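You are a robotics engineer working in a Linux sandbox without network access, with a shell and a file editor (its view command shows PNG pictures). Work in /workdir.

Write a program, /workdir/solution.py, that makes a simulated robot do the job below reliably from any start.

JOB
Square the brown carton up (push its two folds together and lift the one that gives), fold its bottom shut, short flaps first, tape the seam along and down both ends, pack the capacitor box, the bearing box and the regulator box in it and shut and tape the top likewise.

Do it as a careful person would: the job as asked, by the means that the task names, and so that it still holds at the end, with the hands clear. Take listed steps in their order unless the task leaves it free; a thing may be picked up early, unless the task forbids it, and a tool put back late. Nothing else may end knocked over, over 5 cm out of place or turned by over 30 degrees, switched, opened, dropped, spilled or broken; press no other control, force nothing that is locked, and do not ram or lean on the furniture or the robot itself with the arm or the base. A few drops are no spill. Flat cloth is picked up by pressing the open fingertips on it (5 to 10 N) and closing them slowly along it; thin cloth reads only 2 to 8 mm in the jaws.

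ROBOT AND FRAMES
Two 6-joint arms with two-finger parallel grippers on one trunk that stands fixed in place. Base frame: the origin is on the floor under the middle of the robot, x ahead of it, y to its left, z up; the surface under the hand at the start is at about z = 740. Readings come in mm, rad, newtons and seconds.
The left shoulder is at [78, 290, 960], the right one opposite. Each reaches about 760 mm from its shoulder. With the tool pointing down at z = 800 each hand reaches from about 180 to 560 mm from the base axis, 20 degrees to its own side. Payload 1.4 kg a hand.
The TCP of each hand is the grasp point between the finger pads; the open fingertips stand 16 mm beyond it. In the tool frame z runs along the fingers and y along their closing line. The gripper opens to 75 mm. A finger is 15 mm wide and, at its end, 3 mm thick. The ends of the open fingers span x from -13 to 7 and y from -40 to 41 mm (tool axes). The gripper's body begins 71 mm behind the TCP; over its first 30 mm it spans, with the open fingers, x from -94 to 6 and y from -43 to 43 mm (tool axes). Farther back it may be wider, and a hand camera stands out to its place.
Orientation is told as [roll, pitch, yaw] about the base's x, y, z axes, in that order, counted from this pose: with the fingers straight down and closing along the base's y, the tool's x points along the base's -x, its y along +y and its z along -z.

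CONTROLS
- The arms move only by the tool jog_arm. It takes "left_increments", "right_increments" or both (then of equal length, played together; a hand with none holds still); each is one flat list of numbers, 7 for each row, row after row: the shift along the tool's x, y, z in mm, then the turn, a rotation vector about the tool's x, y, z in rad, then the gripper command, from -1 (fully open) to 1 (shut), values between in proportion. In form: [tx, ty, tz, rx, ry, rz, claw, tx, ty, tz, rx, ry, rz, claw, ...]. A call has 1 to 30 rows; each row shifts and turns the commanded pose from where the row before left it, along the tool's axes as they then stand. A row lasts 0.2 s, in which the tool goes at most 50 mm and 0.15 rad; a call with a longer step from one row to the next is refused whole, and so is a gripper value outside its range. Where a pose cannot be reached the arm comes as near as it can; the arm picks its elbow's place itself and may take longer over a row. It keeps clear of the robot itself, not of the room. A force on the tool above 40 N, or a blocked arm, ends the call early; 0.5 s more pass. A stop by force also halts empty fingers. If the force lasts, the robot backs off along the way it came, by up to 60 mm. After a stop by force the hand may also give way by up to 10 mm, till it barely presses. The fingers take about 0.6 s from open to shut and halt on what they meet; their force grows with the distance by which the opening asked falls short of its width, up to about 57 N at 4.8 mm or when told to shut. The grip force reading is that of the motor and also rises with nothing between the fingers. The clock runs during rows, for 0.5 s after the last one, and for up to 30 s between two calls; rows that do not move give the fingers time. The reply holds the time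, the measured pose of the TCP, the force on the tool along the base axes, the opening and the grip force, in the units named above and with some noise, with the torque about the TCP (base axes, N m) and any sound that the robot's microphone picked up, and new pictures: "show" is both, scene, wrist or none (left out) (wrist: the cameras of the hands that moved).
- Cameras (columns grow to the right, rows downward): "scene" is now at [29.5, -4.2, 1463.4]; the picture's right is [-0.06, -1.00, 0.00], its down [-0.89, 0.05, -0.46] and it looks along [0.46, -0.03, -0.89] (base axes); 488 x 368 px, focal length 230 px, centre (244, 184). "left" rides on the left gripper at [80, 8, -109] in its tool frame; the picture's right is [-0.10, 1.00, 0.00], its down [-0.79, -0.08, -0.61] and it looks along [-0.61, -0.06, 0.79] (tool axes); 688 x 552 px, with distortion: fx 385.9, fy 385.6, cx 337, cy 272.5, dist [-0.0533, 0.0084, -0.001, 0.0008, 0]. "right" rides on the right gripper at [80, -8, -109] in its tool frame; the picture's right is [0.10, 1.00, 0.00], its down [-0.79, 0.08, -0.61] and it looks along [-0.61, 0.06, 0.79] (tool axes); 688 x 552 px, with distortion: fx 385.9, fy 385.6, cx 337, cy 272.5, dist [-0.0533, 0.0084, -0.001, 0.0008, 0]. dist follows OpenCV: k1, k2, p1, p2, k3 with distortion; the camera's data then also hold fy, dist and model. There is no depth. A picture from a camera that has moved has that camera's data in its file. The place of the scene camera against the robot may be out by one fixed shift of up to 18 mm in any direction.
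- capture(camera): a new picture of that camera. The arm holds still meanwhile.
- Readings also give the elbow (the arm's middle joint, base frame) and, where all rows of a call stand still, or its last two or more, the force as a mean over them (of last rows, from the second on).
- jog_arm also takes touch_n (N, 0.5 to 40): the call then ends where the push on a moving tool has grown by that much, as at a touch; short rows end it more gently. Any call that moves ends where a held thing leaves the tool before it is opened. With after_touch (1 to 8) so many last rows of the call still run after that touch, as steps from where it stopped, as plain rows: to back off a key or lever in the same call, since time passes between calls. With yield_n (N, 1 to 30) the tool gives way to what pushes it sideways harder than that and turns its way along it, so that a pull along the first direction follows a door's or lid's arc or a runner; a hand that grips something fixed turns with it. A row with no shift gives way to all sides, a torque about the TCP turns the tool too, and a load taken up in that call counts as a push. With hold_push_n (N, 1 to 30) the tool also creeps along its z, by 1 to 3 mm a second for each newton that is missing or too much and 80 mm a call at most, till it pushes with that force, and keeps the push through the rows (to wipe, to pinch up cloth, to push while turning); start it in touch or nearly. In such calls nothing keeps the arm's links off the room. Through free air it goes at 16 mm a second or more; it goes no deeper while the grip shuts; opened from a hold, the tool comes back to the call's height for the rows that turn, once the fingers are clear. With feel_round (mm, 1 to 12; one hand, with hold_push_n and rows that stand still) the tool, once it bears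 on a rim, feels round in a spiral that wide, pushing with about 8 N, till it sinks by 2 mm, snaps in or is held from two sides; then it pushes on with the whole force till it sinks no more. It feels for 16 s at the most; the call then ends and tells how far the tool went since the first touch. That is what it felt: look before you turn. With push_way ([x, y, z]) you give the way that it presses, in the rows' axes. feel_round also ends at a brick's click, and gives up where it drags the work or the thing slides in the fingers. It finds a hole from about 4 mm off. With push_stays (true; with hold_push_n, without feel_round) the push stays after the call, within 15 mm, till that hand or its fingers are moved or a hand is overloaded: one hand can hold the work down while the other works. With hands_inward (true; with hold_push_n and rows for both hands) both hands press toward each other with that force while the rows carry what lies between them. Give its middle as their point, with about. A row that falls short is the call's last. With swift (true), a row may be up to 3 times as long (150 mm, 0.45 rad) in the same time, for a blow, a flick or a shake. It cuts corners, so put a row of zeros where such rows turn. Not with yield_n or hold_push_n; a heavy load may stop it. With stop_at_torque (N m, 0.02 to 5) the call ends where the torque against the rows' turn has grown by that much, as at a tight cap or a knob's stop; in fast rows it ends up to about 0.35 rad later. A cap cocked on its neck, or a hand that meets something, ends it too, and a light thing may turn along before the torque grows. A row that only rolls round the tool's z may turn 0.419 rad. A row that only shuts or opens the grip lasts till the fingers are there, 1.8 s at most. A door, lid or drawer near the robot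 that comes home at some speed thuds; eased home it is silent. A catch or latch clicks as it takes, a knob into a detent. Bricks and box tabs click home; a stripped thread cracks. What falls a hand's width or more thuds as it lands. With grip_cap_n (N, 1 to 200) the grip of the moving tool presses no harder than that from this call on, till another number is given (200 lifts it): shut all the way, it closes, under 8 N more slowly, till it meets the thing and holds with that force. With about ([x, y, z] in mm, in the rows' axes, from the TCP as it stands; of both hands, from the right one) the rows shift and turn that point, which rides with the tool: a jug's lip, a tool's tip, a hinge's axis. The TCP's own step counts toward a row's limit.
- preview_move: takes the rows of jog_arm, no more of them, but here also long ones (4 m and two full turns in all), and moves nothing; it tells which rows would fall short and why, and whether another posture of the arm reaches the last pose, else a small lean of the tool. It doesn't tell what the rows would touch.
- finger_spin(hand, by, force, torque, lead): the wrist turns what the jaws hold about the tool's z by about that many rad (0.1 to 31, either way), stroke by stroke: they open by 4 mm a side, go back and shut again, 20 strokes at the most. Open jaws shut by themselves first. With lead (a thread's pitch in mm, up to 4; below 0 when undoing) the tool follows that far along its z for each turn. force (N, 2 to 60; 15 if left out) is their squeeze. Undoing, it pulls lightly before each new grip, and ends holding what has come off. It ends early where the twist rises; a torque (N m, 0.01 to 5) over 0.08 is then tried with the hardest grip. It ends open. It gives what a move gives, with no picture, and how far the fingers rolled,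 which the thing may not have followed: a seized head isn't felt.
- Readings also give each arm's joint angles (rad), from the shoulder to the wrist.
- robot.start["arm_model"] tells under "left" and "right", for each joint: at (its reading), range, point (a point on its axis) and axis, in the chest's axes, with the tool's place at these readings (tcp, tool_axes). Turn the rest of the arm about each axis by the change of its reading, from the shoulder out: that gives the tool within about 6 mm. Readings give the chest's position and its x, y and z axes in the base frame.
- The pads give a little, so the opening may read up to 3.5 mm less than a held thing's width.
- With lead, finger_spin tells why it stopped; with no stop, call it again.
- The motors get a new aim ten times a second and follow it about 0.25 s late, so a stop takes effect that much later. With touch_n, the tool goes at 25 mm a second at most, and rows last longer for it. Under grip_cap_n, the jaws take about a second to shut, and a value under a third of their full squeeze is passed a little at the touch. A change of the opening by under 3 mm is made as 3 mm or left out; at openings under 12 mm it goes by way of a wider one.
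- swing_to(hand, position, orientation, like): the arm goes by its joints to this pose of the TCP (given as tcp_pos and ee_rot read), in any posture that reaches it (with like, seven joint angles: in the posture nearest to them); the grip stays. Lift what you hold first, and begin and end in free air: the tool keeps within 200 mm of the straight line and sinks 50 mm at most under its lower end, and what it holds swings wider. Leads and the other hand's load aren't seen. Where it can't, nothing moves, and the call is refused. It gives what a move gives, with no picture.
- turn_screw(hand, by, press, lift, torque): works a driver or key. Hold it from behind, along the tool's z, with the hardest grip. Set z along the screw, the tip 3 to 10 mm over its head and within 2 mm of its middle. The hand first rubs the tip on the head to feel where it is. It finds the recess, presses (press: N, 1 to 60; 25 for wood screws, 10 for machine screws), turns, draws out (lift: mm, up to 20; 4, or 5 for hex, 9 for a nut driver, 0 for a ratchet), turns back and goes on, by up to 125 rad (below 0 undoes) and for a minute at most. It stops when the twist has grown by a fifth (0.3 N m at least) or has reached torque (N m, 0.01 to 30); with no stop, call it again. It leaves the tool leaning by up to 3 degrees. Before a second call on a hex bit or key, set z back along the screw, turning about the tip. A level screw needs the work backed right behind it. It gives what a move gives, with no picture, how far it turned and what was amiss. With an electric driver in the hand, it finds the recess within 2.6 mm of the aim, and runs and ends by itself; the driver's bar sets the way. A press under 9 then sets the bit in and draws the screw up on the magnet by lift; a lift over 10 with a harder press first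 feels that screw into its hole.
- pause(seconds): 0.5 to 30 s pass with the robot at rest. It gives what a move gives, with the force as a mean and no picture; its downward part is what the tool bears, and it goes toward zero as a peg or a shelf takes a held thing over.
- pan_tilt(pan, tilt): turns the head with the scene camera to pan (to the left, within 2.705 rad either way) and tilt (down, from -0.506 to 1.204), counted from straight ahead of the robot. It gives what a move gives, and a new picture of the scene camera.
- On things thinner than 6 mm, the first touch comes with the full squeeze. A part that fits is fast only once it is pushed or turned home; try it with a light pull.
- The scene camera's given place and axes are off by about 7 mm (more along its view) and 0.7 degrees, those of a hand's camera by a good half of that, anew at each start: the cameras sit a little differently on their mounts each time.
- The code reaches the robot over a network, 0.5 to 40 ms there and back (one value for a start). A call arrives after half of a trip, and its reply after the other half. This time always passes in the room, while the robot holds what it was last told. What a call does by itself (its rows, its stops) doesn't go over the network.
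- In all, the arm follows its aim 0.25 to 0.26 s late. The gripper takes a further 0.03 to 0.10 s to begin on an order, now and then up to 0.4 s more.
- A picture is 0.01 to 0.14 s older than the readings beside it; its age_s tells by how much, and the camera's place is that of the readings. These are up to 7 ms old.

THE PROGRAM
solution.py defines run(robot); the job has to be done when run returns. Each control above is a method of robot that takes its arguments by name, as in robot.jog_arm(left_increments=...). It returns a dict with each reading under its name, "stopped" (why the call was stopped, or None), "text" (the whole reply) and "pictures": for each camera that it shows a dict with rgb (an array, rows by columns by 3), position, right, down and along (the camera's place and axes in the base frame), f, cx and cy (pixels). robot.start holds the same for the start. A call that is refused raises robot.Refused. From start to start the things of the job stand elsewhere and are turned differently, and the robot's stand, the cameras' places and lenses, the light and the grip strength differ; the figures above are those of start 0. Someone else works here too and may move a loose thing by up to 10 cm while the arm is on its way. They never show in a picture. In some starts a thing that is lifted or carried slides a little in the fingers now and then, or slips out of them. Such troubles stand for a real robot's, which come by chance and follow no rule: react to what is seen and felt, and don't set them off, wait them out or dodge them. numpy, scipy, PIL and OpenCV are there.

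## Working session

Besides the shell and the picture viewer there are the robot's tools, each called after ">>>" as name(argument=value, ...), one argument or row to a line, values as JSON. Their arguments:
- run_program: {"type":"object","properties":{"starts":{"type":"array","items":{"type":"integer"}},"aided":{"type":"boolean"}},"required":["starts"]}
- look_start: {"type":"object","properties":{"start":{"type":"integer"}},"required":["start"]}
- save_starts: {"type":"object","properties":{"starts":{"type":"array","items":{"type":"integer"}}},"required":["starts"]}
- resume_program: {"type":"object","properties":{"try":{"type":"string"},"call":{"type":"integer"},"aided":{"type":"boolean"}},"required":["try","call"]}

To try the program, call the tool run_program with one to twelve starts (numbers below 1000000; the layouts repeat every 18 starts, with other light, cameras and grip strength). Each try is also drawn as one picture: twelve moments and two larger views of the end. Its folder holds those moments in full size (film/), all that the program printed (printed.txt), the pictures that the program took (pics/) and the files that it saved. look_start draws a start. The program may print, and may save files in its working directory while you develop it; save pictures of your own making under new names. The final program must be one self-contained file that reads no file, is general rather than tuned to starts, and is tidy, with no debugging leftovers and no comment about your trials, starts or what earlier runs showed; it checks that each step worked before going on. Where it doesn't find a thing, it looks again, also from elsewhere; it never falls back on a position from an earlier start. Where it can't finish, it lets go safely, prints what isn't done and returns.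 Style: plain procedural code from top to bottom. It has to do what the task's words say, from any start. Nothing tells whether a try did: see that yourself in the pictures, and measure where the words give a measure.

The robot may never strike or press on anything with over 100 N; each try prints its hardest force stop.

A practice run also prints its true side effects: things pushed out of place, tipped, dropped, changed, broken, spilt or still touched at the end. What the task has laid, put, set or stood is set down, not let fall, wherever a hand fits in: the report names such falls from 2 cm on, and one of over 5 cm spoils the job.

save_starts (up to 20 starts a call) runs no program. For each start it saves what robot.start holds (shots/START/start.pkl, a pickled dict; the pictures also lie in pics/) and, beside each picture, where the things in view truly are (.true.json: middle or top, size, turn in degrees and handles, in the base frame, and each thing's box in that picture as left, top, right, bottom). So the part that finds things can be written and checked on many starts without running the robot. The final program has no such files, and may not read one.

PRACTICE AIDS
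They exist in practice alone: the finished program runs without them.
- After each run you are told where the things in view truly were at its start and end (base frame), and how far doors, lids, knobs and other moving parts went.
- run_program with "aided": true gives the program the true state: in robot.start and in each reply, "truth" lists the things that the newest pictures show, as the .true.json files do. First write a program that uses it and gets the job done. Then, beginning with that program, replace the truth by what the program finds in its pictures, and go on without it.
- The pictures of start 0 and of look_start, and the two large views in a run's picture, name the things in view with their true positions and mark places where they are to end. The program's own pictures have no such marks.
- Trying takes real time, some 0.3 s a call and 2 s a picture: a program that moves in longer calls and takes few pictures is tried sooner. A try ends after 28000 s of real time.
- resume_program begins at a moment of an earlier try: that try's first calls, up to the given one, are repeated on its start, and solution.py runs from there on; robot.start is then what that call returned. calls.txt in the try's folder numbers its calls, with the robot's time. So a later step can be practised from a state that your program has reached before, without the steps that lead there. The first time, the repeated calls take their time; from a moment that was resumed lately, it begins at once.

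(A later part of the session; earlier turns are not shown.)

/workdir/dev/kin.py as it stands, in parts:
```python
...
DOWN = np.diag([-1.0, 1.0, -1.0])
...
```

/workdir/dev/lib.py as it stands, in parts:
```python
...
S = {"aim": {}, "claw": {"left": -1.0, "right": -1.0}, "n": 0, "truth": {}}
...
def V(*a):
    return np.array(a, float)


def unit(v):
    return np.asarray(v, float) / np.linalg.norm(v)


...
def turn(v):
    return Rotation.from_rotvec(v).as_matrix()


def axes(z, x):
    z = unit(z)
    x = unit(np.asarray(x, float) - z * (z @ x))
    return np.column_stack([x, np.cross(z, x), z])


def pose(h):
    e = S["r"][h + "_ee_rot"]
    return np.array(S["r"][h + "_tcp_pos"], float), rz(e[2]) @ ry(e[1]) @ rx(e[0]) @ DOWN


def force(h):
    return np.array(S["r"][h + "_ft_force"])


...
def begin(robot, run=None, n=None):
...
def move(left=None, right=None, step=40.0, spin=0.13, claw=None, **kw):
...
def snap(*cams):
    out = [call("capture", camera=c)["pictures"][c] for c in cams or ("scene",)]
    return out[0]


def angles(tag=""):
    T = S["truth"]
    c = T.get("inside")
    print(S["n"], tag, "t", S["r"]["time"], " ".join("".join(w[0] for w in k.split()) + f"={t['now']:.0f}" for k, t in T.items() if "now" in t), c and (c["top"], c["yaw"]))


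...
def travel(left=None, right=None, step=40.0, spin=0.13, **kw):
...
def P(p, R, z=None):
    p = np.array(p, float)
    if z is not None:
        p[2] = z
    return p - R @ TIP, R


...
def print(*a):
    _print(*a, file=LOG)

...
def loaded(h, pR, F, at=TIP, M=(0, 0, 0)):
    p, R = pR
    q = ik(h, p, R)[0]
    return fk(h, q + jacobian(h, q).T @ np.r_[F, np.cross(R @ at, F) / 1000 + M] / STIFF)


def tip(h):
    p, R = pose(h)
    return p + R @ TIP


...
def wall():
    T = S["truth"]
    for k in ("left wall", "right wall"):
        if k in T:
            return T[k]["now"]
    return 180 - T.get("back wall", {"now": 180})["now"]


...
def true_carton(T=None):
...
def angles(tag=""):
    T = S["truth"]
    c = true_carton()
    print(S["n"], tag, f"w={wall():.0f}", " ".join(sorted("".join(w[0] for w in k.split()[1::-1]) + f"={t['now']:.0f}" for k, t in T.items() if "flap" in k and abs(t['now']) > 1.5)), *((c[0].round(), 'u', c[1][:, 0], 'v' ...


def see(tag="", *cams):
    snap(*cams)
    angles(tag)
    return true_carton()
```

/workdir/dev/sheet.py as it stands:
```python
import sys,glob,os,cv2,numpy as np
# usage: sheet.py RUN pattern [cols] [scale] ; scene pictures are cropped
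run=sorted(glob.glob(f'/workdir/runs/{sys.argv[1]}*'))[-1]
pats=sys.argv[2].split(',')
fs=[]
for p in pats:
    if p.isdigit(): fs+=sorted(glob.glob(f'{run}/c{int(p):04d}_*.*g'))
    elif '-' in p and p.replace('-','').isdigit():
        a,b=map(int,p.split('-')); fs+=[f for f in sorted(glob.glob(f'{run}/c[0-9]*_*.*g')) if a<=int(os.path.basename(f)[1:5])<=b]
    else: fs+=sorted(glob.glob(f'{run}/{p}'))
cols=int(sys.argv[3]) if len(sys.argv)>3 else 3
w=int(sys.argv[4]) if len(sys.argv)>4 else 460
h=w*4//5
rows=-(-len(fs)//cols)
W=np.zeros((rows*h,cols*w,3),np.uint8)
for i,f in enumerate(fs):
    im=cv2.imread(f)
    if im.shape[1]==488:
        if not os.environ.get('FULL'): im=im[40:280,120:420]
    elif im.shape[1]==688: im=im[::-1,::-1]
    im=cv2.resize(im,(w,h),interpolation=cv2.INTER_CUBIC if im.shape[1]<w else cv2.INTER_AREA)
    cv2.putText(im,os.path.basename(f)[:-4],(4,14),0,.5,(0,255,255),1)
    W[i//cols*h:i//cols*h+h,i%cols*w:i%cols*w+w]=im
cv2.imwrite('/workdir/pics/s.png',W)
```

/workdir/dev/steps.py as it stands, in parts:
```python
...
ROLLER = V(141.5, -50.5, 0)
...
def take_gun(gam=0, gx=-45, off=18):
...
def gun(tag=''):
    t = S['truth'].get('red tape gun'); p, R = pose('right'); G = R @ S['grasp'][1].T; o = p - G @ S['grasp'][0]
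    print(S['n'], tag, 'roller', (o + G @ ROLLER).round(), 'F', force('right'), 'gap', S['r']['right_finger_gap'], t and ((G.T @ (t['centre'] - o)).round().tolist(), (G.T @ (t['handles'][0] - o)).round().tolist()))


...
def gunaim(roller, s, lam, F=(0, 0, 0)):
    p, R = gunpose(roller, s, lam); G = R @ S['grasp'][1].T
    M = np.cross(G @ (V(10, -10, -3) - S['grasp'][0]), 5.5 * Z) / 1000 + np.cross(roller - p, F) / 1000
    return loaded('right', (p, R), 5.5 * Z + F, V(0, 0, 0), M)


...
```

```bash
cd /workdir; ./l; python3 dev/sheet.py 036 149-190 3 400
```

```text
/workdir/runs/036_start17
155 at w=87 bl=106 br=106 [435. -91. 866.] u [ 0.72 -0.69 -0.  ] v [ 0.  0. -1.]
2.8
157 0 w=87 bl=103 br=105 [435. -87. 866.] u [ 0.7  -0.71 -0.  ] v [-0. -0. -1.]
    [-3.08  0.41 -3.77] [-1.1  0.5  5.8] [-0.32, -0.32, 0.06] 2.4
158 10 w=87 bb=9 bl=98 br=105 [437. -88. 866.] u [ 0.7  -0.72 -0.  ] v [-0. -0. -1.]
    [-0.29  1.62 -2.3 ] [0.3 0.1 6.1] [-0.39, -0.05, -0.04] 2.4
159 20 w=87 bb=19 bl=98 br=105 [437. -88. 867.] u [ 0.7  -0.72 -0.  ] v [-0.  0. -1.]
    [ 0.7   3.51 -1.1 ] [0.6 2.3 5.7] [-0.74, -0.3, -0.1] 2.8
160 35 w=88 bb=35 bl=96 br=105 [437. -90. 866.] u [ 0.69 -0.72  0.  ] v [ 0. -0. -1.]
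    [1.06 4.93 0.82] [-0.4  1.9  8.8] [-0.2, 0.14, 0.13] 2.8
161 50 w=87 bb=50 bl=96 br=104 [438. -91. 866.] u [ 0.69 -0.73  0.  ] v [ 0. -0. -1.]
    [2.39 5.83 2.65] [-1.1  1.5  9.1] [-0.19, -0.04, 0.19] 2.8
162 65 w=87 bb=66 bl=96 br=104 [440. -93. 866.] u [ 0.69 -0.73 -0.  ] v [-0. -0. -1.]
    [2.95 7.2  4.82] [-0.3  0.6  8.5] [-0.2, -0.13, 0.25] 2.8
163 80 w=87 bb=81 bl=96 br=104 [440. -94. 866.] u [ 0.68 -0.73  0.  ] v [-0. -0. -1.]
    [3.13 8.58 7.51] [-1.6  3.8  7.7] [-0.3, -0.27, 0.03] 2.8
164 90 w=88 bb=81 bl=96 br=104 [ 434. -113.  875.] u [ 0.64 -0.77  0.01] v [ 0.08  0.05 -1.  ]
    [-0.97 -6.43 25.84] [-4.3  3.7 23.3] [0.07, 2.79, -0.44] 3.1
168 out w=88 bb=43 bl=96 br=104 [ 431. -106.  866.] u [ 0.66 -0.75  0.  ] v [ 0. -0. -1.]
170 at w=88 bb=43 bl=96 br=104 [ 431. -106.  866.] u [ 0.66 -0.75  0.  ] v [ 0. -0. -1.]
2.4
172 0 w=87 bb=43 bl=96 br=104 [ 435. -106.  866.] u [ 0.63 -0.78  0.  ] v [-0. -0. -1.]
    [-5.07  2.26 -4.96] [-0.1 -0.2  6.7] [-0.27, -0.17, 0.05] 2.4
173 10 w=88 bb=43 bf=9 bl=96 br=104 [ 436. -106.  866.] u [ 0.63 -0.78  0.  ] v [ 0. -0. -1.]
    [-6.31 -0.83 -5.02] [-0.8 -0.5  5.4] [-0.25, -0.45, 0.02] 2.4
174 20 w=87 bb=43 bf=19 bl=96 br=104 [ 436. -105.  867.] u [ 0.62 -0.78  0.  ] v [ 0. -0. -1.]
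    [-8.04 -0.92 -4.8 ] [-1.1 -0.9  4.7] [0.0, -0.43, -0.06] 2.8
175 35 w=87 bb=43 bf=35 bl=96 br=104 [ 436. -105.  866.] u [ 0.63 -0.78  0.  ] v [ 0. -0. -1.]
    [-9.87 -3.67 -3.7 ] [ 0.  -0.9  5.7] [0.04, -0.3, -0.2] 2.8
176 50 w=87 bb=43 bf=50 bl=96 br=104 tb=2 [ 438. -103.  866.] u [ 0.63 -0.78  0.  ] v [ 0. -0. -1.]
    [-11.04  -5.26  -1.28] [-1.1 -1.8  6.1] [-0.12, -0.4, -0.11] 2.8
177 65 w=87 bb=43 bf=66 bl=96 br=104 tb=2 [ 438. -102.  866.] u [ 0.63 -0.78  0.  ] v [-0. -0. -1.]
    [-13.06  -6.71   2.12] [-1.9 -0.5  5.4] [-0.25, -0.28, -0.05] 2.8
178 80 w=87 bb=43 bf=80 bl=96 br=104 tb=3 [ 439. -102.  866.] u [ 0.63 -0.78  0.  ] v [ 0. -0. -1.]
    [-14.8   -6.84   7.55] [-3.  -0.8  8.1] [-0.19, -0.17, -0.1] 2.8
179 90 w=87 bb=43 bf=83 bl=96 br=104 tb=5 tr=2 [447. -97. 871.] u [ 0.65 -0.76  0.02] v [-0.01 -0.04 -1.  ]
    [-8.66 -2.63 18.57] [-4.8  3.3 15.1] [1.59, -0.31, 0.36] 2.8
183 out w=87 bb=43 bf=43 bl=96 br=104 tb=2 [444. -97. 866.] u [ 0.65 -0.76  0.  ] v [-0. -0. -1.]
```

View /workdir/pics/s.png

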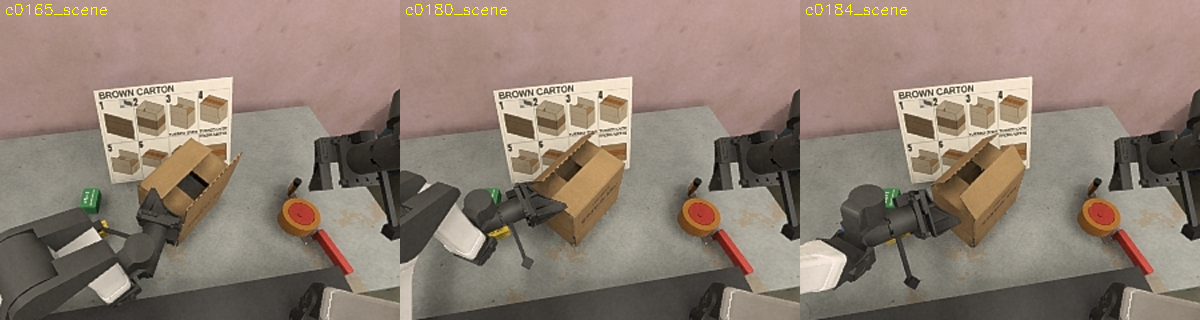

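```bash
cd /workdir/dev
cat > e19.py <<'E'
def run(robot):
    begin(robot,'036_start17',184)
    c,C,th=true_carton(); u=C[:,0]; top=c+52*Z; R=axes(-Z+u,-u)
    travel(P(top-120*u+110*Z,R),claw=-1); move(P(top-40*u+70*Z,R))
    for z,F in ((45,0),(25,3),(10,6),(0,12),(0,16)):
        move(loaded('left',P(top-40*u+z*Z,R),-F*Z),step=10); angles((z,F)); print('   ',tip('left'),force('left'))
    snap()
    travel(right=(V(300,-400,950),DOWN)); take_gun(20)
    c,C,th=true_carton(); u=C[:,0]; top=c+52*Z
    travel(right=gunaim(top+170*u-50*Z,-u,-5)); gun(); see()
E
./mk steps.py e19.py
```

```text
dry end 200
```

>>> resume_program(
  try="036_start17",
  call=184,
  aided=true,
)

```text
start 17: the program ran to its end; ended at 323 s after 16 calls; force stops 0; side effects: spares back bottom is still touched; spares front bottom is still touched; pk gun is still touched; picture: runs/037_start17/film.png
truly, at the start (base frame, mm): brown carton middle [290.0, -25.0, 742.0], turned -90.0 degrees; capacitor box middle [392.0, 158.0, 758.0], turned -68.0 degrees; brown carton inside top [245.0, -25.0, 818.0], turned -90.0 degrees; bearing box middle [414.0, 297.0, 754.0], turned 44.0 degrees; regulator box middle [501.0, 176.0, 762.0], turned 169.0 degrees; brown carton left wall middle [290.0, 10.0, 748.0], turned to 2.0 degrees (shut 90.0, open 0.0); brown carton front bottom flap middle [201.0, -25.0, 742.0], turned to 0.0 degrees (shut 90.0, open 0.0); brown carton left bottom flap middle [205.0, 10.0, 748.0], turned to 0.0 degrees (shut 90.0, open 0.0); brown carton back wall middle [290.0, -175.0, 751.0], turned to 178.0 degrees (shut 90.0, open 0.0); brown carton back bottom flap middle [201.0, -175.0, 751.0], turned to 0.0 degrees (shut 90.0,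 open 0.0); brown carton left top flap middle [375.0, 10.0, 748.0], turned to 0.0 degrees (shut 90.0, open 0.0); brown carton front top flap middle [379.0, -25.0, 742.0], turned to 0.0 degrees (shut 90.0, open 0.0); brown carton back top flap middle [379.0, -175.0, 751.0], turned to 0.0 degrees (shut 90.0, open 0.0); carton leaflet middle [669.0, -100.0, 873.0], turned -90.0 degrees; red tape gun middle [304.0, -466.0, 769.0], turned 10.0 degrees
truly, at the end (base frame, mm): brown carton middle [383.0, -145.0, 866.0], turned -49.0 degrees; capacitor box middle [390.0, 161.0, 758.0], turned -72.0 degrees; brown carton inside top [441.0, -95.0, 911.0], turned -49.0 degrees; bearing box middle [414.0, 297.0, 754.0], turned 44.0 degrees; regulator box middle [501.0, 176.0, 762.0], turned 169.0 degrees; brown carton left bottom flap middle [394.0, -43.0, 909.0], turned to 95.6 degrees (shut 90.0, open 0.0); brown carton back bottom flap middle [475.0, -75.0, 917.0], turned to 90.7 degrees (shut 90.0, open 0.0); brown carton front bottom flap middle [412.0, -120.0, 917.0], turned to 90.4 degrees (shut 90.0, open 0.0); red tape gun middle [599.0, -267.0, 1009.0], turned 72.0 degrees; brown carton left wall middle [370.0, -13.0, 866.0], turned to 87.4 degrees (shut 90.0, open 0.0); brown carton back wall middle [504.0, -50.0, 866.0], turned to 92.6 degrees (shut 90.0, open 0.0); brown carton right bottom flap middle [493.0, -153.0, 904.0], turned to 104.3 degrees (shut 90.0, open 0.0); brown carton left top flap middle [370.0, -12.0, 782.0], turned to -1.3 degrees (shut 90.0, open 0.0); brown carton right wall middle [516.0, -182.0, 866.0], turned to 87.4 degrees (shut 90.0, open 0.0); brown carton back top flap middle [503.0, -51.0, 778.0], turned to 1.4 degrees (shut 90.0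, open 0.0); brown carton front top flap middle [383.0, -145.0, 778.0], turned to 0.4 degrees (shut 90.0, open 0.0)
truly, parts that move: brown carton left wall turns from 90 (shut) to 0 (open) degrees: 2 at the start, 2 to 88.4 on the way, 87.4 at the end; brown carton front bottom flap turns from 90 (shut) to 0 (open) degrees: 0 at the start, -0.1 to 90.4 on the way, 90.4 at the end; brown carton left bottom flap turns from 90 (shut) to 0 (open) degrees: 0 at the start, 0 to 106 on the way, 95.6 at the end; brown carton back wall turns from 90 (shut) to 0 (open) degrees: 178 at the start, 91.6 to 178 on the way, 92.6 at the end; brown carton back bottom flap turns from 90 (shut) to 0 (open) degrees: 0 at the start, -1.8 to 90.7 on the way, 90.7 at the end; brown carton left top flap turns from 90 (shut) to 0 (open) degrees: 0 at the start, -1.3 to 0 on the way, -1.3 at the end; brown carton front top flap turns from 90 (shut) to 0 (open) degrees: 0 at the start, -1.3 to 1.8 on the way, 0.4 at the end; brown carton back top flap turns from 90 (shut) to 0 (open) degrees: 0 at the start, 0 to 4.8 on the way, 1.4 at the end
```

```bash
cd /workdir; ./l; python3 dev/sheet.py 037 185-290 2 600
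```

```text
/workdir/runs/037_start17
187 (45, 0) w=87 bb=43 bf=48 bl=96 br=104 tb=2 [444. -97. 866.] u [ 0.65 -0.76  0.  ] v [-0. -0. -1.]
    [419.13 -69.81 977.35] [0.5 0.7 2.2]
188 (25, 3) w=87 bb=54 bf=60 bl=96 br=104 tb=2 [444. -97. 866.] u [ 0.65 -0.76 -0.  ] v [-0. -0. -1.]
    [420.06 -71.08 960.23] [-0.7  0.2  3.4]
189 (10, 6) w=87 bb=66 bf=74 bl=96 br=104 [443. -98. 866.] u [ 0.65 -0.76  0.  ] v [ 0. -0. -1.]
    [421.91 -72.18 947.84] [-1.5  1.   7.9]
190 (0, 12) w=87 bb=81 bf=85 bl=96 br=104 [443. -98. 866.] u [ 0.65 -0.76  0.  ] v [ 0. -0. -1.]
    [422.34 -69.93 935.43] [-0.6  0.5 14.8]
191 (0, 16) w=87 bb=91 bf=90 bl=96 br=104 [443. -98. 866.] u [ 0.65 -0.76  0.  ] v [ 0. -0. -1.]
    [421.54 -69.59 929.23] [ 0.3  0.  16.9]
195  r [ 262.7 -493.1  765. ] lag [ 0.06 -2.54  4.  ] [-0.8  0.2  0.2] F [-2.3 -0.4  4.2] gap 74.9
196  r [ 263.7 -494.4  764.4] lag [ 1.06 -3.84  3.4 ] [-0.8 -0.1 -0.3] F [0.3 1.9 1.5] gap 22.0
{'name': 'red tape gun', 'centre': [305.0, -461.0, 769.0], 'size': [307.0, 125.0, 58.0], 'yaw': 25.0, 'tilt': 0, 'foot_top_z': [740.0, 798.0], 'handles': [[228.0, -516.0, 769.0]]}
198  r [ 255.2 -489.9  896.5] lag [ -7.44   0.66 -14.5 ] [-0.1  3.3 -0.1] F [ 0.5 -0.2 -4.8] gap 22.0
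[-0.21, 0.18, -0.03] {'name': 'red tape gun', 'centre': [295.0, -457.0, 891.0], 'size': [307.0, 125.0, 58.0], 'yaw': 26.0, 'tilt': 9, 'foot_top_z': [836.0, 946.0], 'handles': [[220.0, -513.0, 905.0]]}
199  roller [ 557. -227.  877.] F [-5.2  3.  -6.9] gap 22.0 ([5.0, -3.0, -8.0], [-87.0, -18.0, 6.0])
200  w=87 bb=91 bf=90 bl=96 br=104 [443. -98. 866.] u [ 0.65 -0.76 -0.  ] v [-0. -0. -1.]
```

View /workdir/pics/s.png

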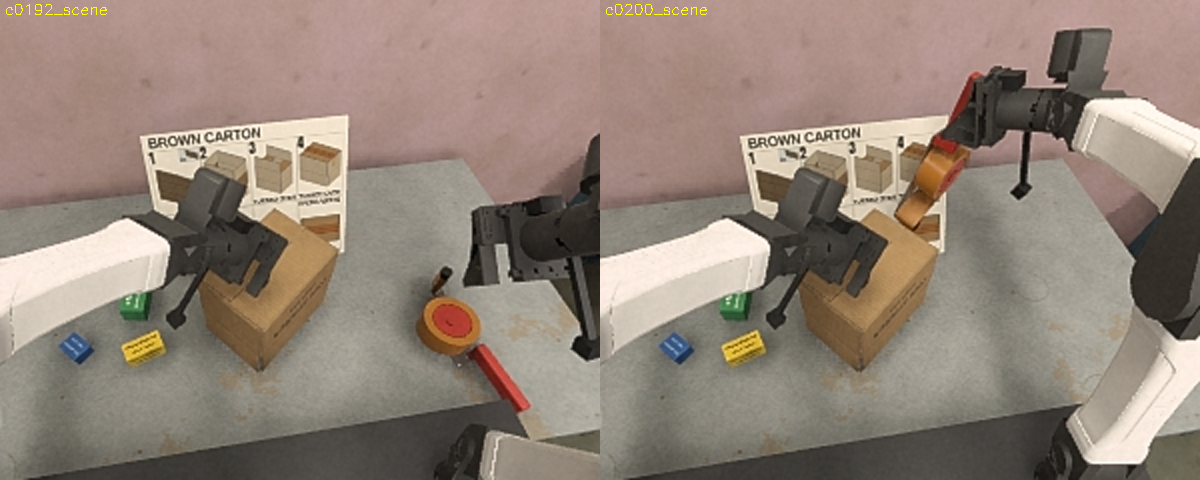

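```bash
cd /workdir/dev
cat > e20.py <<'E'
def run(robot):
    begin(robot,'037_start17',200)
    c,C,th=true_carton(); u=C[:,0]; top=c+52*Z
    def go(d,z,lam,Fu,Fz):
        st=move(right=gunaim(top+d*u+z*Z,-u,lam,Fu*u+Fz*Z),step=10)
        p,R=pose('right'); G=R@S['grasp'][1].T; r=p+G@(ROLLER-S['grasp'][0]); B=np.array([u,np.cross(Z,u),Z])
        print(S['n'],(d,z,lam,Fu,Fz),(B@(r-top)).round(),B@(force('right')+5.5*Z),'lam %.0f'%np.degrees(np.arctan2(G[:,0]@u,-G[2,0])),'ax',B@G[:,2],(B@(true_carton()[0]-c)).round())
    go(135,-60,-8,0,0); go(124,-60,-8,-6,0); snap()
    go(124,-30,-8,-6,0); go(124,0,-8,-6,0); go(120,9,-5,-4,-4); go(110,12,0,0,-8); snap('scene','left')
    go(80,12,0,0,-8); go(50,12,0,0,-8); snap('scene','left','right')
E
./mk steps.py e20.py
```

```text
dry end 214
```

>>> resume_program(
  try="037_start17",
  call=200,
  aided=true,
)

```text
start 17: the program ran to its end; ended at 334 s after 14 calls; force stops 0; side effects: spares back bottom is still touched; spares front bottom is still touched; pk gun is still touched; picture: runs/038_start17/film.png
truly, at the start (base frame, mm): brown carton middle [290.0, -25.0, 742.0], turned -90.0 degrees; capacitor box middle [392.0, 158.0, 758.0], turned -68.0 degrees; brown carton inside top [245.0, -25.0, 818.0], turned -90.0 degrees; bearing box middle [414.0, 297.0, 754.0], turned 44.0 degrees; regulator box middle [501.0, 176.0, 762.0], turned 169.0 degrees; brown carton left wall middle [290.0, 10.0, 748.0], turned to 2.0 degrees (shut 90.0, open 0.0); brown carton front bottom flap middle [201.0, -25.0, 742.0], turned to 0.0 degrees (shut 90.0, open 0.0); brown carton left bottom flap middle [205.0, 10.0, 748.0], turned to 0.0 degrees (shut 90.0, open 0.0); brown carton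 back wall middle [290.0, -175.0, 751.0], turned to 178.0 degrees (shut 90.0, open 0.0); brown carton back bottom flap middle [201.0, -175.0, 751.0], turned to 0.0 degrees (shut 90.0, open 0.0); brown carton left top flap middle [375.0, 10.0, 748.0], turned to 0.0 degrees (shut 90.0, open 0.0); brown carton front top flap middle [379.0, -25.0, 742.0], turned to 0.0 degrees (shut 90.0, open 0.0); brown carton back top flap middle [379.0, -175.0, 751.0], turned to 0.0 degrees (shut 90.0, open 0.0); carton leaflet middle [669.0, -100.0, 873.0], turned -90.0 degrees; red tape gun middle [304.0, -466.0, 769.0], turned 10.0 degrees
truly, at the end (base frame, mm): brown carton middle [383.0, -145.0, 866.0], turned -49.0 degrees; capacitor box middle [390.0, 161.0, 758.0], turned -72.0 degrees; brown carton inside top [441.0, -95.0, 911.0], turned -49.0 degrees; bearing box middle [414.0, 297.0, 754.0], turned 44.0 degrees; regulator box middle [501.0, 176.0, 762.0], turned 169.0 degrees; brown carton left bottom flap middle [394.0, -43.0, 909.0], turned to 95.6 degrees (shut 90.0, open 0.0); brown carton back bottom flap middle [475.0, -75.0, 917.0], turned to 90.7 degrees (shut 90.0, open 0.0); brown carton front bottom flap middle [412.0, -120.0, 917.0], turned to 90.4 degrees (shut 90.0, open 0.0); red tape gun middle [536.0, -221.0, 1033.0], turned -37.0 degrees; brown carton left wall middle [370.0, -13.0, 866.0], turned to 87.4 degrees (shut 90.0, open 0.0); brown carton back wall middle [504.0, -50.0, 866.0], turned to 92.6 degrees (shut 90.0, open 0.0); brown carton left top flap middle [370.0, -12.0, 782.0], turned to -1.3 degrees (shut 90.0, open 0.0); brown carton front top flap middle [383.0, -145.0, 778.0], turned to 0.4 degrees (shut 90.0, open 0.0); carton leaflet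 middle [670.0, -100.0, 873.0], turned -90.0 degrees
truly, parts that move: brown carton left wall turns from 90 (shut) to 0 (open) degrees: 2 at the start, 2 to 87.4 on the way, 87.4 at the end; brown carton front bottom flap turns from 90 (shut) to 0 (open) degrees: 0 at the start, 0 to 90.4 on the way, 90.4 at the end; brown carton left bottom flap turns from 90 (shut) to 0 (open) degrees: 0 at the start, 0 to 95.7 on the way, 95.6 at the end; brown carton back wall turns from 90 (shut) to 0 (open) degrees: 178 at the start, 92.6 to 178 on the way, 92.6 at the end; brown carton back bottom flap turns from 90 (shut) to 0 (open) degrees: 0 at the start, 0 to 90.7 on the way, 90.7 at the end; brown carton left top flap turns from 90 (shut) to 0 (open) degrees: 0 at the start, -1.3 to 0 on the way, -1.3 at the end; brown carton front top flap turns from 90 (shut) to 0 (open) degrees: 0 at the start, -0.2 to 0.5 on the way, 0.4 at the end; brown carton back top flap turns from 90 (shut) to 0 (open) degrees: 0 at the start, 0 to 2 on the way, 1.4 at the end
```

```bash
cd /workdir; ./l; python3 dev/sheet.py 038 185-290 3 460
```

```text
/workdir/runs/038_start17
201 (135, -60, -8, 0, 0) [138.   4. -59.] [5.33 3.59 2.2 ] lam -8 ax [ 0.   -1.   -0.01] [-0. -0.  0.]
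202 (124, -60, -8, -6, 0) [122.   2. -56.] [8.57 1.07 2.2 ] lam -9 ax [-0. -1. -0.] [-0. -0.  0.]
204 (124, -30, -8, -6, 0) [121.  -1. -35.] [ 3.89 -0.84 -0.4 ] lam -9 ax [-0.   -1.    0.01] [-0. -0.  0.]
205 (124, 0, -8, -6, 0) [120.  -1.  -3.] [ 4.78 -0.42 -1.8 ] lam -9 ax [-0.   -1.    0.01] [-0. -0.  0.]
206 (120, 9, -5, -4, -4) [121.  -7.  -7.] [5.08 0.38 1.5 ] lam -6 ax [-0.02 -1.    0.04] [-0. -0.  0.]
207 (110, 12, 0, 0, -8) [126. -26. -29.] [5.19 2.66 1.6 ] lam 0 ax [-0.05 -0.99  0.11] [-0. -0.  0.]
  ## 210 ['heard: rip']
210 (80, 12, 0, 0, -8) [123. -28. -27.] [5.63 2.41 3.3 ] lam 4 ax [-0.09 -0.99  0.11] [-0. -0.  0.]
211 (50, 12, 0, 0, -8) [116. -29. -24.] [7.9  2.43 3.3 ] lam 7 ax [-0.12 -0.99  0.1 ] [-0. -0.  0.]
```

View /workdir/pics/s.png

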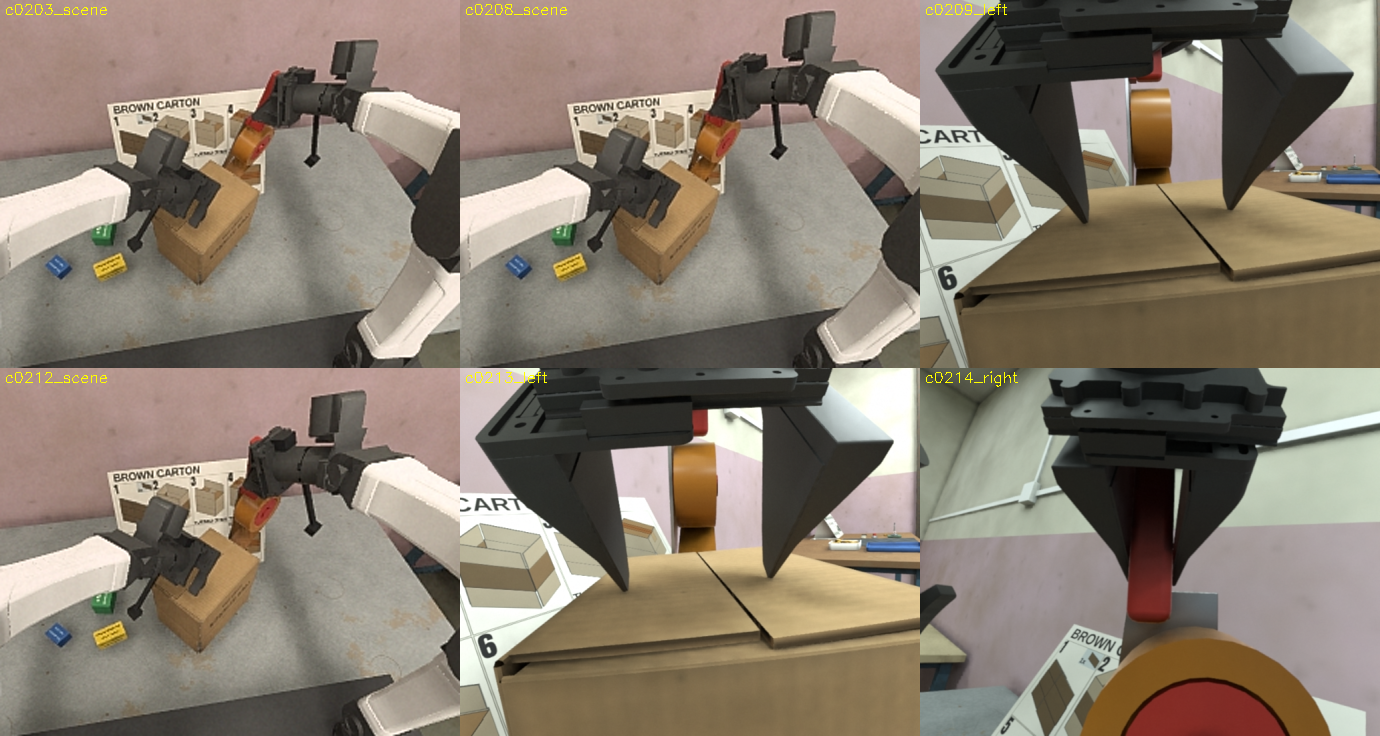

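```bash
cd /workdir/dev; cat >> steps.py <<'E'


def go(d, z, lam, Fu, Fz, step=10):
    top, u, c = S['seam']
    st = move(right=gunaim(top + d * u + z * Z, -u, lam, Fu * u + Fz * Z), step=step)
    p, R = pose('right'); G = R @ S['grasp'][1].T; r = p + G @ (ROLLER - S['grasp'][0]); B = np.array([u, np.cross(Z, u), Z])
    T = S['truth']
    print(S['n'], (d, z, lam, Fu, Fz), (B @ (r - top)).round(), (B @ (force('right') + 5.5 * Z)).round(1), 'lam %.0f' % np.degrees(np.arctan2(G[:, 0] @ u, -G[2, 0])), (B @ G[:, 2])[::2], (B @ (true_carton()[0] - c)).round(), [round(T[k]['now']) for k in ('front bottom flap', 'back bottom flap') if k in T])
E
cat > e20.py <<'E'
def run(robot):
    begin(robot,'037_start17',200)
    c,C,th=true_carton(); u=C[:,0]; top=c+52*Z; S['seam']=top,u,c
    go(135,-55,-12,0,0); go(124,-55,-12,-5,0)
    go(124,-30,-12,-5,0); go(124,0,-12,-5,0); go(122,15,-12,-4,0); go(115,24,-12,-3,0); go(105,24,-10,-2,-2); go(95,22,-5,-1,-6); snap('scene','left')
    go(70,22,0,0,-8); go(50,22,0,0,-8); snap('scene','left')
    go(40,22,0,0,-14); go(30,22,0,0,-16)
    p,R=pose('left'); move([(p,R),(p+30*Z,R),(p+40*Z-150*u+60*np.cross(Z,u),R)]); go(0,22,0,0,-16); snap('scene','left')
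E
./mk steps.py e20.py
```

```text
dry end 220
```

>>> resume_program(
  try="037_start17",
  call=200,
  aided=true,
)

```text
start 17: the program ran to its end; ended at 341 s after 20 calls; force stops 0; side effects: pk gun is still touched; picture: runs/039_start17/film.png
truly, at the start (base frame, mm): brown carton middle [290.0, -25.0, 742.0], turned -90.0 degrees; capacitor box middle [392.0, 158.0, 758.0], turned -68.0 degrees; brown carton inside top [245.0, -25.0, 818.0], turned -90.0 degrees; bearing box middle [414.0, 297.0, 754.0], turned 44.0 degrees; regulator box middle [501.0, 176.0, 762.0], turned 169.0 degrees; brown carton left wall middle [290.0, 10.0, 748.0], turned to 2.0 degrees (shut 90.0, open 0.0); brown carton front bottom flap middle [201.0, -25.0, 742.0], turned to 0.0 degrees (shut 90.0, open 0.0); brown carton left bottom flap middle [205.0, 10.0, 748.0], turned to 0.0 degrees (shut 90.0, open 0.0); brown carton back wall middle [290.0, -175.0, 751.0], turned to 178.0 degrees (shut 90.0, open 0.0); brown carton back bottom flap middle [201.0, -175.0, 751.0], turned to 0.0 degrees (shut 90.0, open 0.0); brown carton left top flap middle [375.0, 10.0, 748.0], turned to 0.0 degrees (shut 90.0, open 0.0); brown carton front top flap middle [379.0, -25.0, 742.0], turned to 0.0 degrees (shut 90.0, open 0.0); brown carton back top flap middle [379.0, -175.0, 751.0], turned to 0.0 degrees (shut 90.0, open 0.0); carton leaflet middle [669.0, -100.0, 873.0], turned -90.0 degrees; red tape gun middle [304.0, -466.0, 769.0], turned 10.0 degrees
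truly, at the end (base frame, mm): brown carton middle [383.0, -145.0, 866.0], turned -49.0 degrees; capacitor box middle [390.0, 161.0, 758.0], turned -72.0 degrees; brown carton inside top [441.0, -95.0, 911.0], turned -49.0 degrees; bearing box middle [414.0, 297.0, 754.0], turned 44.0 degrees; regulator box middle [501.0, 176.0, 762.0], turned 169.0 degrees; red tape gun middle [489.0, -138.0, 1073.0], turned 35.0 degrees; brown carton left wall middle [370.0, -12.0, 866.0], turned to 87.4 degrees (shut 90.0, open 0.0); brown carton left bottom flap middle [394.0, -42.0, 909.0], turned to 95.6 degrees (shut 90.0, open 0.0); brown carton front bottom flap middle [406.0, -125.0, 940.0], turned to 53.3 degrees (shut 90.0, open 0.0); brown carton back bottom flap middle [475.0, -74.0, 917.0], turned to 90.7 degrees (shut 90.0, open 0.0); brown carton left top flap middle [370.0, -11.0, 782.0], turned to -1.3 degrees (shut 90.0, open 0.0); brown carton right bottom flap middle [493.0, -153.0, 904.0], turned to 104.3 degrees (shut 90.0, open 0.0); brown carton back wall middle [504.0, -50.0, 866.0], turned to 92.6 degrees (shut 90.0, open 0.0); brown carton right wall middle [516.0, -182.0, 866.0], turned to 87.4 degrees (shut 90.0, open 0.0); brown carton back top flap middle [503.0, -50.0, 778.0], turned to 1.6 degrees (shut 90.0, open 0.0); brown carton front top flap middle [383.0, -144.0, 778.0], turned to 0.1 degrees (shut 90.0, open 0.0)
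truly, parts that move: brown carton left wall turns from 90 (shut) to 0 (open) degrees: 2 at the start, 2 to 87.4 on the way, 87.4 at the end; brown carton front bottom flap turns from 90 (shut) to 0 (open) degrees: 0 at the start, 0 to 90.4 on the way, 53.3 at the end; brown carton left bottom flap turns from 90 (shut) to 0 (open) degrees: 0 at the start, 0 to 95.6 on the way, 95.6 at the end; brown carton back wall turns from 90 (shut) to 0 (open) degrees: 178 at the start, 92.6 to 178 on the way, 92.6 at the end; brown carton back bottom flap turns from 90 (shut) to 0 (open) degrees: 0 at the start, 0 to 90.7 on the way, 90.7 at the end; brown carton left top flap turns from 90 (shut) to 0 (open) degrees: 0 at the start, -1.3 to 0 on the way, -1.3 at the end; brown carton front top flap turns from 90 (shut) to 0 (open) degrees: 0 at the start, 0 to 0.4 on the way, 0.1 at the end; brown carton back top flap turns from 90 (shut) to 0 (open) degrees: 0 at the start, 0 to 1.6 on the way, 1.6 at the end
```

```bash
cd /workdir; ./l; python3 dev/sheet.py 039 185-290 3 460
```

```text
/workdir/runs/039_start17
201 (135, -55, -12, 0, 0) [140.   4. -43.] [-2.2 -2.9  0.4] lam -11 [-0.   -0.02] [ 0. -0.  0.] [90, 91]
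202 (124, -55, -12, -5, 0) [126.   2. -49.] [8.9 1.3 2.5] lam -12 [ 0.   -0.01] [ 0. -0.  0.] [90, 91]
203 (124, -30, -12, -5, 0) [125.  -0. -34.] [ 3.8 -0.5 -0.1] lam -12 [-0.  0.] [ 0. -0.  0.] [90, 91]
204 (124, 0, -12, -5, 0) [125.   0.  -4.] [ 4.3 -0.5 -0.7] lam -12 [-0.  0.] [ 0. -0.  0.] [90, 91]
205 (122, 15, -12, -4, 0) [81. -5. 20.] [-0.1  0.7  0.5] lam -18 [0.05 0.01] [ 0. -0.  0.] [90, 91]
206 (115, 24, -12, -3, 0) [72. -7. 25.] [-0.2 -1.  -0.3] lam -19 [0.05 0.02] [ 0. -0.  0.] [90, 91]
207 (105, 24, -10, -2, -2) [77. -7. 20.] [4.2 3.1 3.9] lam -15 [0.03 0.03] [ 0. -0.  0.] [90, 91]
208 (95, 22, -5, -1, -6) [78. -8. 16.] [4.  2.5 7.5] lam -8 [0.01 0.03] [ 0. -0.  0.] [90, 91]
211 (70, 22, 0, 0, -8) [72. -6. 16.] [ 3.1  1.6 10.4] lam -1 [-0.01  0.02] [ 0. -0.  0.] [90, 91]
212 (50, 22, 0, 0, -8) [60. -2. 16.] [ 0.6 -1.2  7.8] lam 1 [-0.01  0.01] [ 0. -0.  0.] [90, 91]
215 (40, 22, 0, 0, -14) [56. -3. 15.] [ 2.9  1.2 13.7] lam 2 [-0.02  0.02] [ 0. -0.  0.] [90, 91]
216 (30, 22, 0, 0, -16) [52. -4. 14.] [ 3.4  1.3 15.6] lam 3 [-0.03  0.02] [ 0. -0.  0.] [90, 91]
218 (0, 22, 0, 0, -16) [18. -4. 14.] [ 1.8  0.9 15.6] lam 2 [-0.02  0.02] [-0.  0.  0.] [53, 91]
```

View /workdir/pics/s.png

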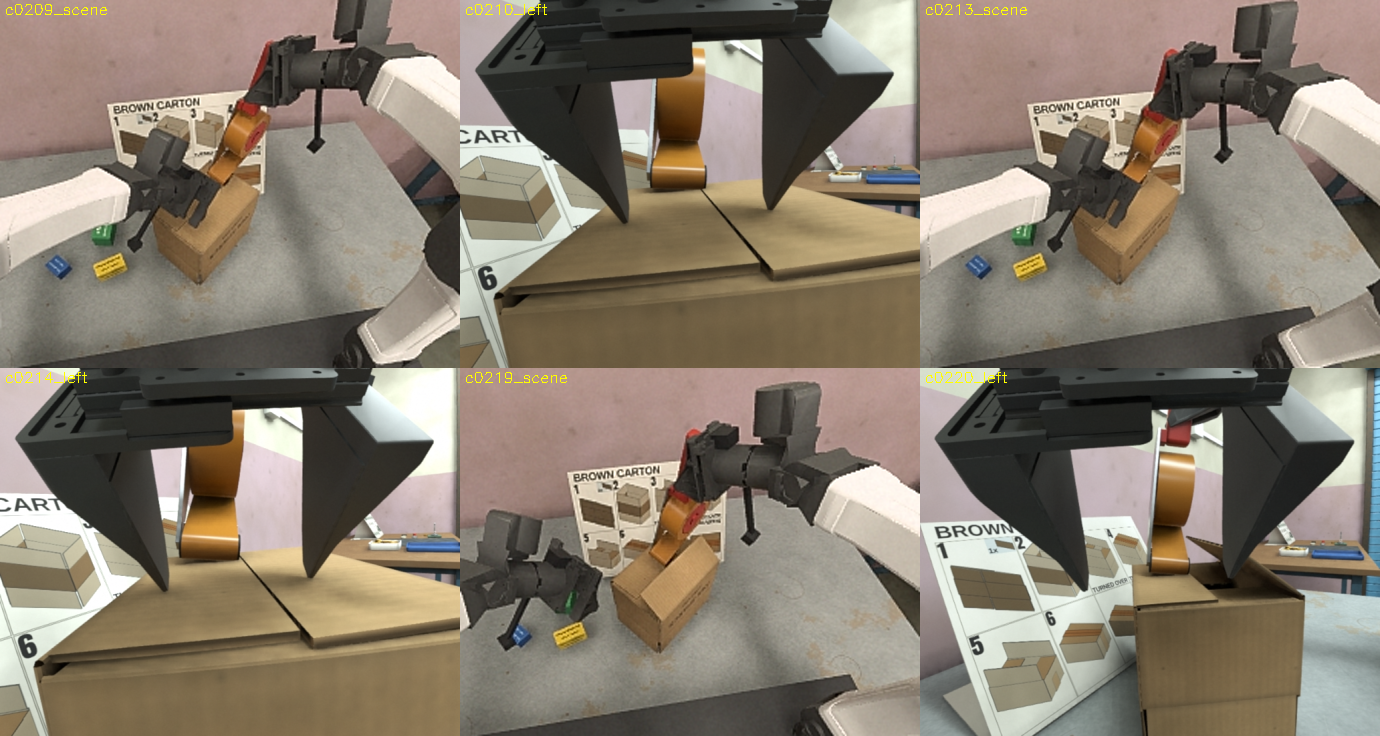

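```bash
cd /workdir/dev; cat >> steps.py <<'E'


def true_grasp():
    t = S['truth']['red tape gun']; p, R = pose('right'); G = R @ S['grasp'][1].T
    a, b = unit(G @ V(93.5, 17, 0)), unit(V(*t['centre']) - t['handles'][0])
    if a @ b < .9: return
    G = turn(np.cross(a, b)) @ G
    S['grasp'] = G.T @ (p - t['centre']), G.T @ R
    print('grasp', S['grasp'][0], S['grasp'][1][:, 2])
E
cat > e20.py <<'E'
def run(robot):
    begin(robot,'037_start17',200)
    c,C,th=true_carton(); u=C[:,0]; top=c+52*Z; S['seam']=top,u,c
    true_grasp(); go(160,-55,-12,0,0); true_grasp()
    go(135,-55,-12,0,0); go(124,-55,-12,-5,0)
    go(124,-30,-12,-5,0); go(124,-5,-12,-5,0); go(124,5,-12,-2,0); go(118,15,-12,-1,0); go(110,18,-10,0,-1); go(100,12,-5,-1,-6); snap('scene','left')
    go(70,12,0,0,-8); go(50,12,0,0,-8); snap('scene','left')
    go(40,12,0,0,-14); go(30,12,0,0,-16)
    p,R=pose('left'); move([(p,R),(p+30*Z,R),(p+40*Z-150*u+60*np.cross(Z,u),R)]); go(0,12,0,0,-16); snap('scene','left')
E
./mk steps.py e20.py
```

```text
Traceback (most recent call last):
  File "/workdir/solution.py", line 279, in run
    f(robot)
    ~^^^^^^^
  File "/workdir/solution.py", line 471, in run
    go(124,-30,-12,-5,0); go(124,-5,-12,-5,0); go(124,5,-12,-2,0); go(118,15,-12,-1,0); go(110,18,-10,0,-1); go(100,12,-5,-1,-6); snap('scene','left')
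                                               ~~^^^^^^^^^^^^^^^^
  File "/workdir/solution.py", line 453, in go
    st = move(right=gunaim(top + d * u + z * Z, -u, lam, Fu * u + Fz * Z), step=step)
  File "/workdir/solution.py", line 182, in move
    raise RuntimeError(f"reach {h} {m[0]} {ik(h, *m)}")
RuntimeError: reach right [ 581.92 -229.29 1145.6 ] (array([-0.09,  0.82,  0.26,  1.24,  0.74, -0.26]), np.float64(0.00015195081434512758))

dry end 205
```

```bash
cd /workdir/dev; sed -i 's/go(124,-5,-12,-5,0); go(124,5,-12,-2,0); go(118,15,-12,-1,0); go(110,18,-10,0,-1); go(100,12,-5,/go(124,-5,-5,-5,0); go(124,5,-3,-2,0); go(118,15,-2,-1,0); go(110,18,-2,0,-1); go(100,12,-2,/' e20.py; ./mk steps.py e20.py
```

```text
dry end 221
```

>>> resume_program(
  try="037_start17",
  call=200,
  aided=true,
)

```text
start 17: the program ran to its end; ended at 343 s after 21 calls; force stops 0; side effects: pk gun is still touched; picture: runs/040_start17/film.png
truly, at the start (base frame, mm): brown carton middle [290.0, -25.0, 742.0], turned -90.0 degrees; capacitor box middle [392.0, 158.0, 758.0], turned -68.0 degrees; brown carton inside top [245.0, -25.0, 818.0], turned -90.0 degrees; bearing box middle [414.0, 297.0, 754.0], turned 44.0 degrees; regulator box middle [501.0, 176.0, 762.0], turned 169.0 degrees; brown carton left wall middle [290.0, 10.0, 748.0], turned to 2.0 degrees (shut 90.0, open 0.0); brown carton front bottom flap middle [201.0, -25.0, 742.0], turned to 0.0 degrees (shut 90.0, open 0.0); brown carton left bottom flap middle [205.0, 10.0, 748.0], turned to 0.0 degrees (shut 90.0, open 0.0); brown carton back wall middle [290.0, -175.0, 751.0], turned to 178.0 degrees (shut 90.0, open 0.0); brown carton back bottom flap middle [201.0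, -175.0, 751.0], turned to 0.0 degrees (shut 90.0, open 0.0); brown carton left top flap middle [375.0, 10.0, 748.0], turned to 0.0 degrees (shut 90.0, open 0.0); brown carton front top flap middle [379.0, -25.0, 742.0], turned to 0.0 degrees (shut 90.0, open 0.0); brown carton back top flap middle [379.0, -175.0, 751.0], turned to 0.0 degrees (shut 90.0, open 0.0); carton leaflet middle [669.0, -100.0, 873.0], turned -90.0 degrees; red tape gun middle [304.0, -466.0, 769.0], turned 10.0 degrees
truly, at the end (base frame, mm): brown carton middle [383.0, -145.0, 866.0], turned -49.0 degrees; capacitor box middle [390.0, 161.0, 758.0], turned -72.0 degrees; brown carton inside top [441.0, -95.0, 911.0], turned -49.0 degrees; bearing box middle [414.0, 297.0, 754.0], turned 44.0 degrees; regulator box middle [501.0, 176.0, 762.0], turned 169.0 degrees; red tape gun middle [490.0, -149.0, 1075.0], turned -46.0 degrees; brown carton left wall middle [370.0, -13.0, 866.0], turned to 87.4 degrees (shut 90.0, open 0.0); brown carton left bottom flap middle [394.0, -43.0, 909.0], turned to 95.6 degrees (shut 90.0, open 0.0); brown carton back bottom flap middle [475.0, -75.0, 917.0], turned to 90.7 degrees (shut 90.0, open 0.0); brown carton left top flap middle [370.0, -12.0, 782.0], turned to -1.3 degrees (shut 90.0, open 0.0); brown carton front bottom flap middle [412.0, -120.0, 917.0], turned to 90.5 degrees (shut 90.0, open 0.0); brown carton back wall middle [504.0, -50.0, 866.0], turned to 92.6 degrees (shut 90.0, open 0.0); brown carton right wall middle [516.0, -182.0, 866.0], turned to 87.4 degrees (shut 90.0, open 0.0); brown carton back top flap middle [503.0, -51.0, 778.0], turned to 1.4 degrees (shut 90.0, open 0.0); brown carton front top flap middle [383.0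, -145.0, 778.0], turned to 0.4 degrees (shut 90.0, open 0.0); carton leaflet middle [670.0, -100.0, 873.0], turned -90.0 degrees
truly, parts that move: brown carton left wall turns from 90 (shut) to 0 (open) degrees: 2 at the start, 2 to 87.4 on the way, 87.4 at the end; brown carton front bottom flap turns from 90 (shut) to 0 (open) degrees: 0 at the start, 0 to 90.5 on the way, 90.5 at the end; brown carton left bottom flap turns from 90 (shut) to 0 (open) degrees: 0 at the start, 0 to 95.6 on the way, 95.6 at the end; brown carton back wall turns from 90 (shut) to 0 (open) degrees: 178 at the start, 92.6 to 178 on the way, 92.6 at the end; brown carton back bottom flap turns from 90 (shut) to 0 (open) degrees: 0 at the start, 0 to 90.7 on the way, 90.7 at the end; brown carton left top flap turns from 90 (shut) to 0 (open) degrees: 0 at the start, -1.3 to 0 on the way, -1.3 at the end; brown carton front top flap turns from 90 (shut) to 0 (open) degrees: 0 at the start, 0 to 0.4 on the way, 0.4 at the end; brown carton back top flap turns from 90 (shut) to 0 (open) degrees: 0 at the start, 0 to 1.4 on the way, 1.4 at the end
```

```bash
cd /workdir; ./l; python3 dev/sheet.py 040 185-290 3 460
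```

```text
/workdir/runs/040_start17
grasp [-49.48 -15.11  -7.37] [ 0.48  0.03 -0.88]
201 (160, -55, -12, 0, 0) [156.   6. -45.] [-4.8 -3.5 -1.7] lam -12 [ 0.02 -0.03] [ 0. -0.  0.] [90, 91]
grasp [-50.88 -14.02  -6.25] [ 0.47  0.03 -0.88]
202 (135, -55, -12, 0, 0) [136.   5. -52.] [6.4 4.9 3.7] lam -12 [ 0.01 -0.01] [ 0. -0.  0.] [90, 91]
  ## 203 ['heard: rip']
203 (124, -55, -12, -5, 0) [118.   3. -49.] [ 4.  -1.3  1.5] lam -13 [ 0.01 -0.02] [ 0. -0.  0.] [90, 91]
  ## 204 ['heard: rip']
204 (124, -30, -12, -5, 0) [117.   0. -28.] [ 1.2 -3.3 -2.1] lam -13 [ 0.01 -0.01] [ 0. -0.  0.] [90, 91]
  ## 205 ['heard: rip']
205 (124, -5, -5, -5, 0) [117.   4.  -4.] [8.7 1.7 3.1] lam -6 [ 0.   -0.01] [ 0. -0.  0.] [90, 91]
206 (124, 5, -3, -2, 0) [114.   7.  10.] [3.7 2.  4.2] lam -4 [ 0.01 -0.02] [ 0. -0.  0.] [90, 91]
207 (118, 15, -2, -1, 0) [106.   6.  13.] [-0.1  0.7  0.4] lam -4 [ 0.02 -0.01] [ 0. -0.  0.] [90, 91]
208 (110, 18, -2, 0, -1) [113.   4.  16.] [5.  4.4 4.9] lam -2 [ 0.   -0.01] [ 0. -0.  0.] [90, 91]
  ## 209 ['heard: rip']
209 (100, 12, -2, -1, -6) [94. -2. 11.] [0.6 1.  6.4] lam -3 [0.   0.01] [ 0. -0.  0.] [90, 91]
  ## 212 ['heard: rip']
212 (70, 12, 0, 0, -8) [83.  0. 11.] [ 2.5  2.  10.5] lam 2 [-0.01 -0.  ] [ 0. -0.  0.] [90, 91]
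  ## 213 ['heard: rip']
213 (50, 12, 0, 0, -8) [65.  2. 11.] [ 2.2  1.2 10.2] lam 2 [-0.01 -0.  ] [ 0. -0.  0.] [90, 91]
216 (40, 12, 0, 0, -14) [63.  0.  9.] [ 2.6  1.5 14.8] lam 3 [-0.02  0.  ] [ 0. -0.  0.] [90, 91]
217 (30, 12, 0, 0, -16) [61. -1.  9.] [ 2.5  3.  16.7] lam 4 [-0.03  0.  ] [ 0. -0.  0.] [90, 91]
  ## 219 ['heard: rip']
219 (0, 12, 0, 0, -16) [28. -0.  8.] [ 1.8  0.6 16.8] lam 4 [-0.02  0.01] [ 0. -0.  0.] [90, 91]
```

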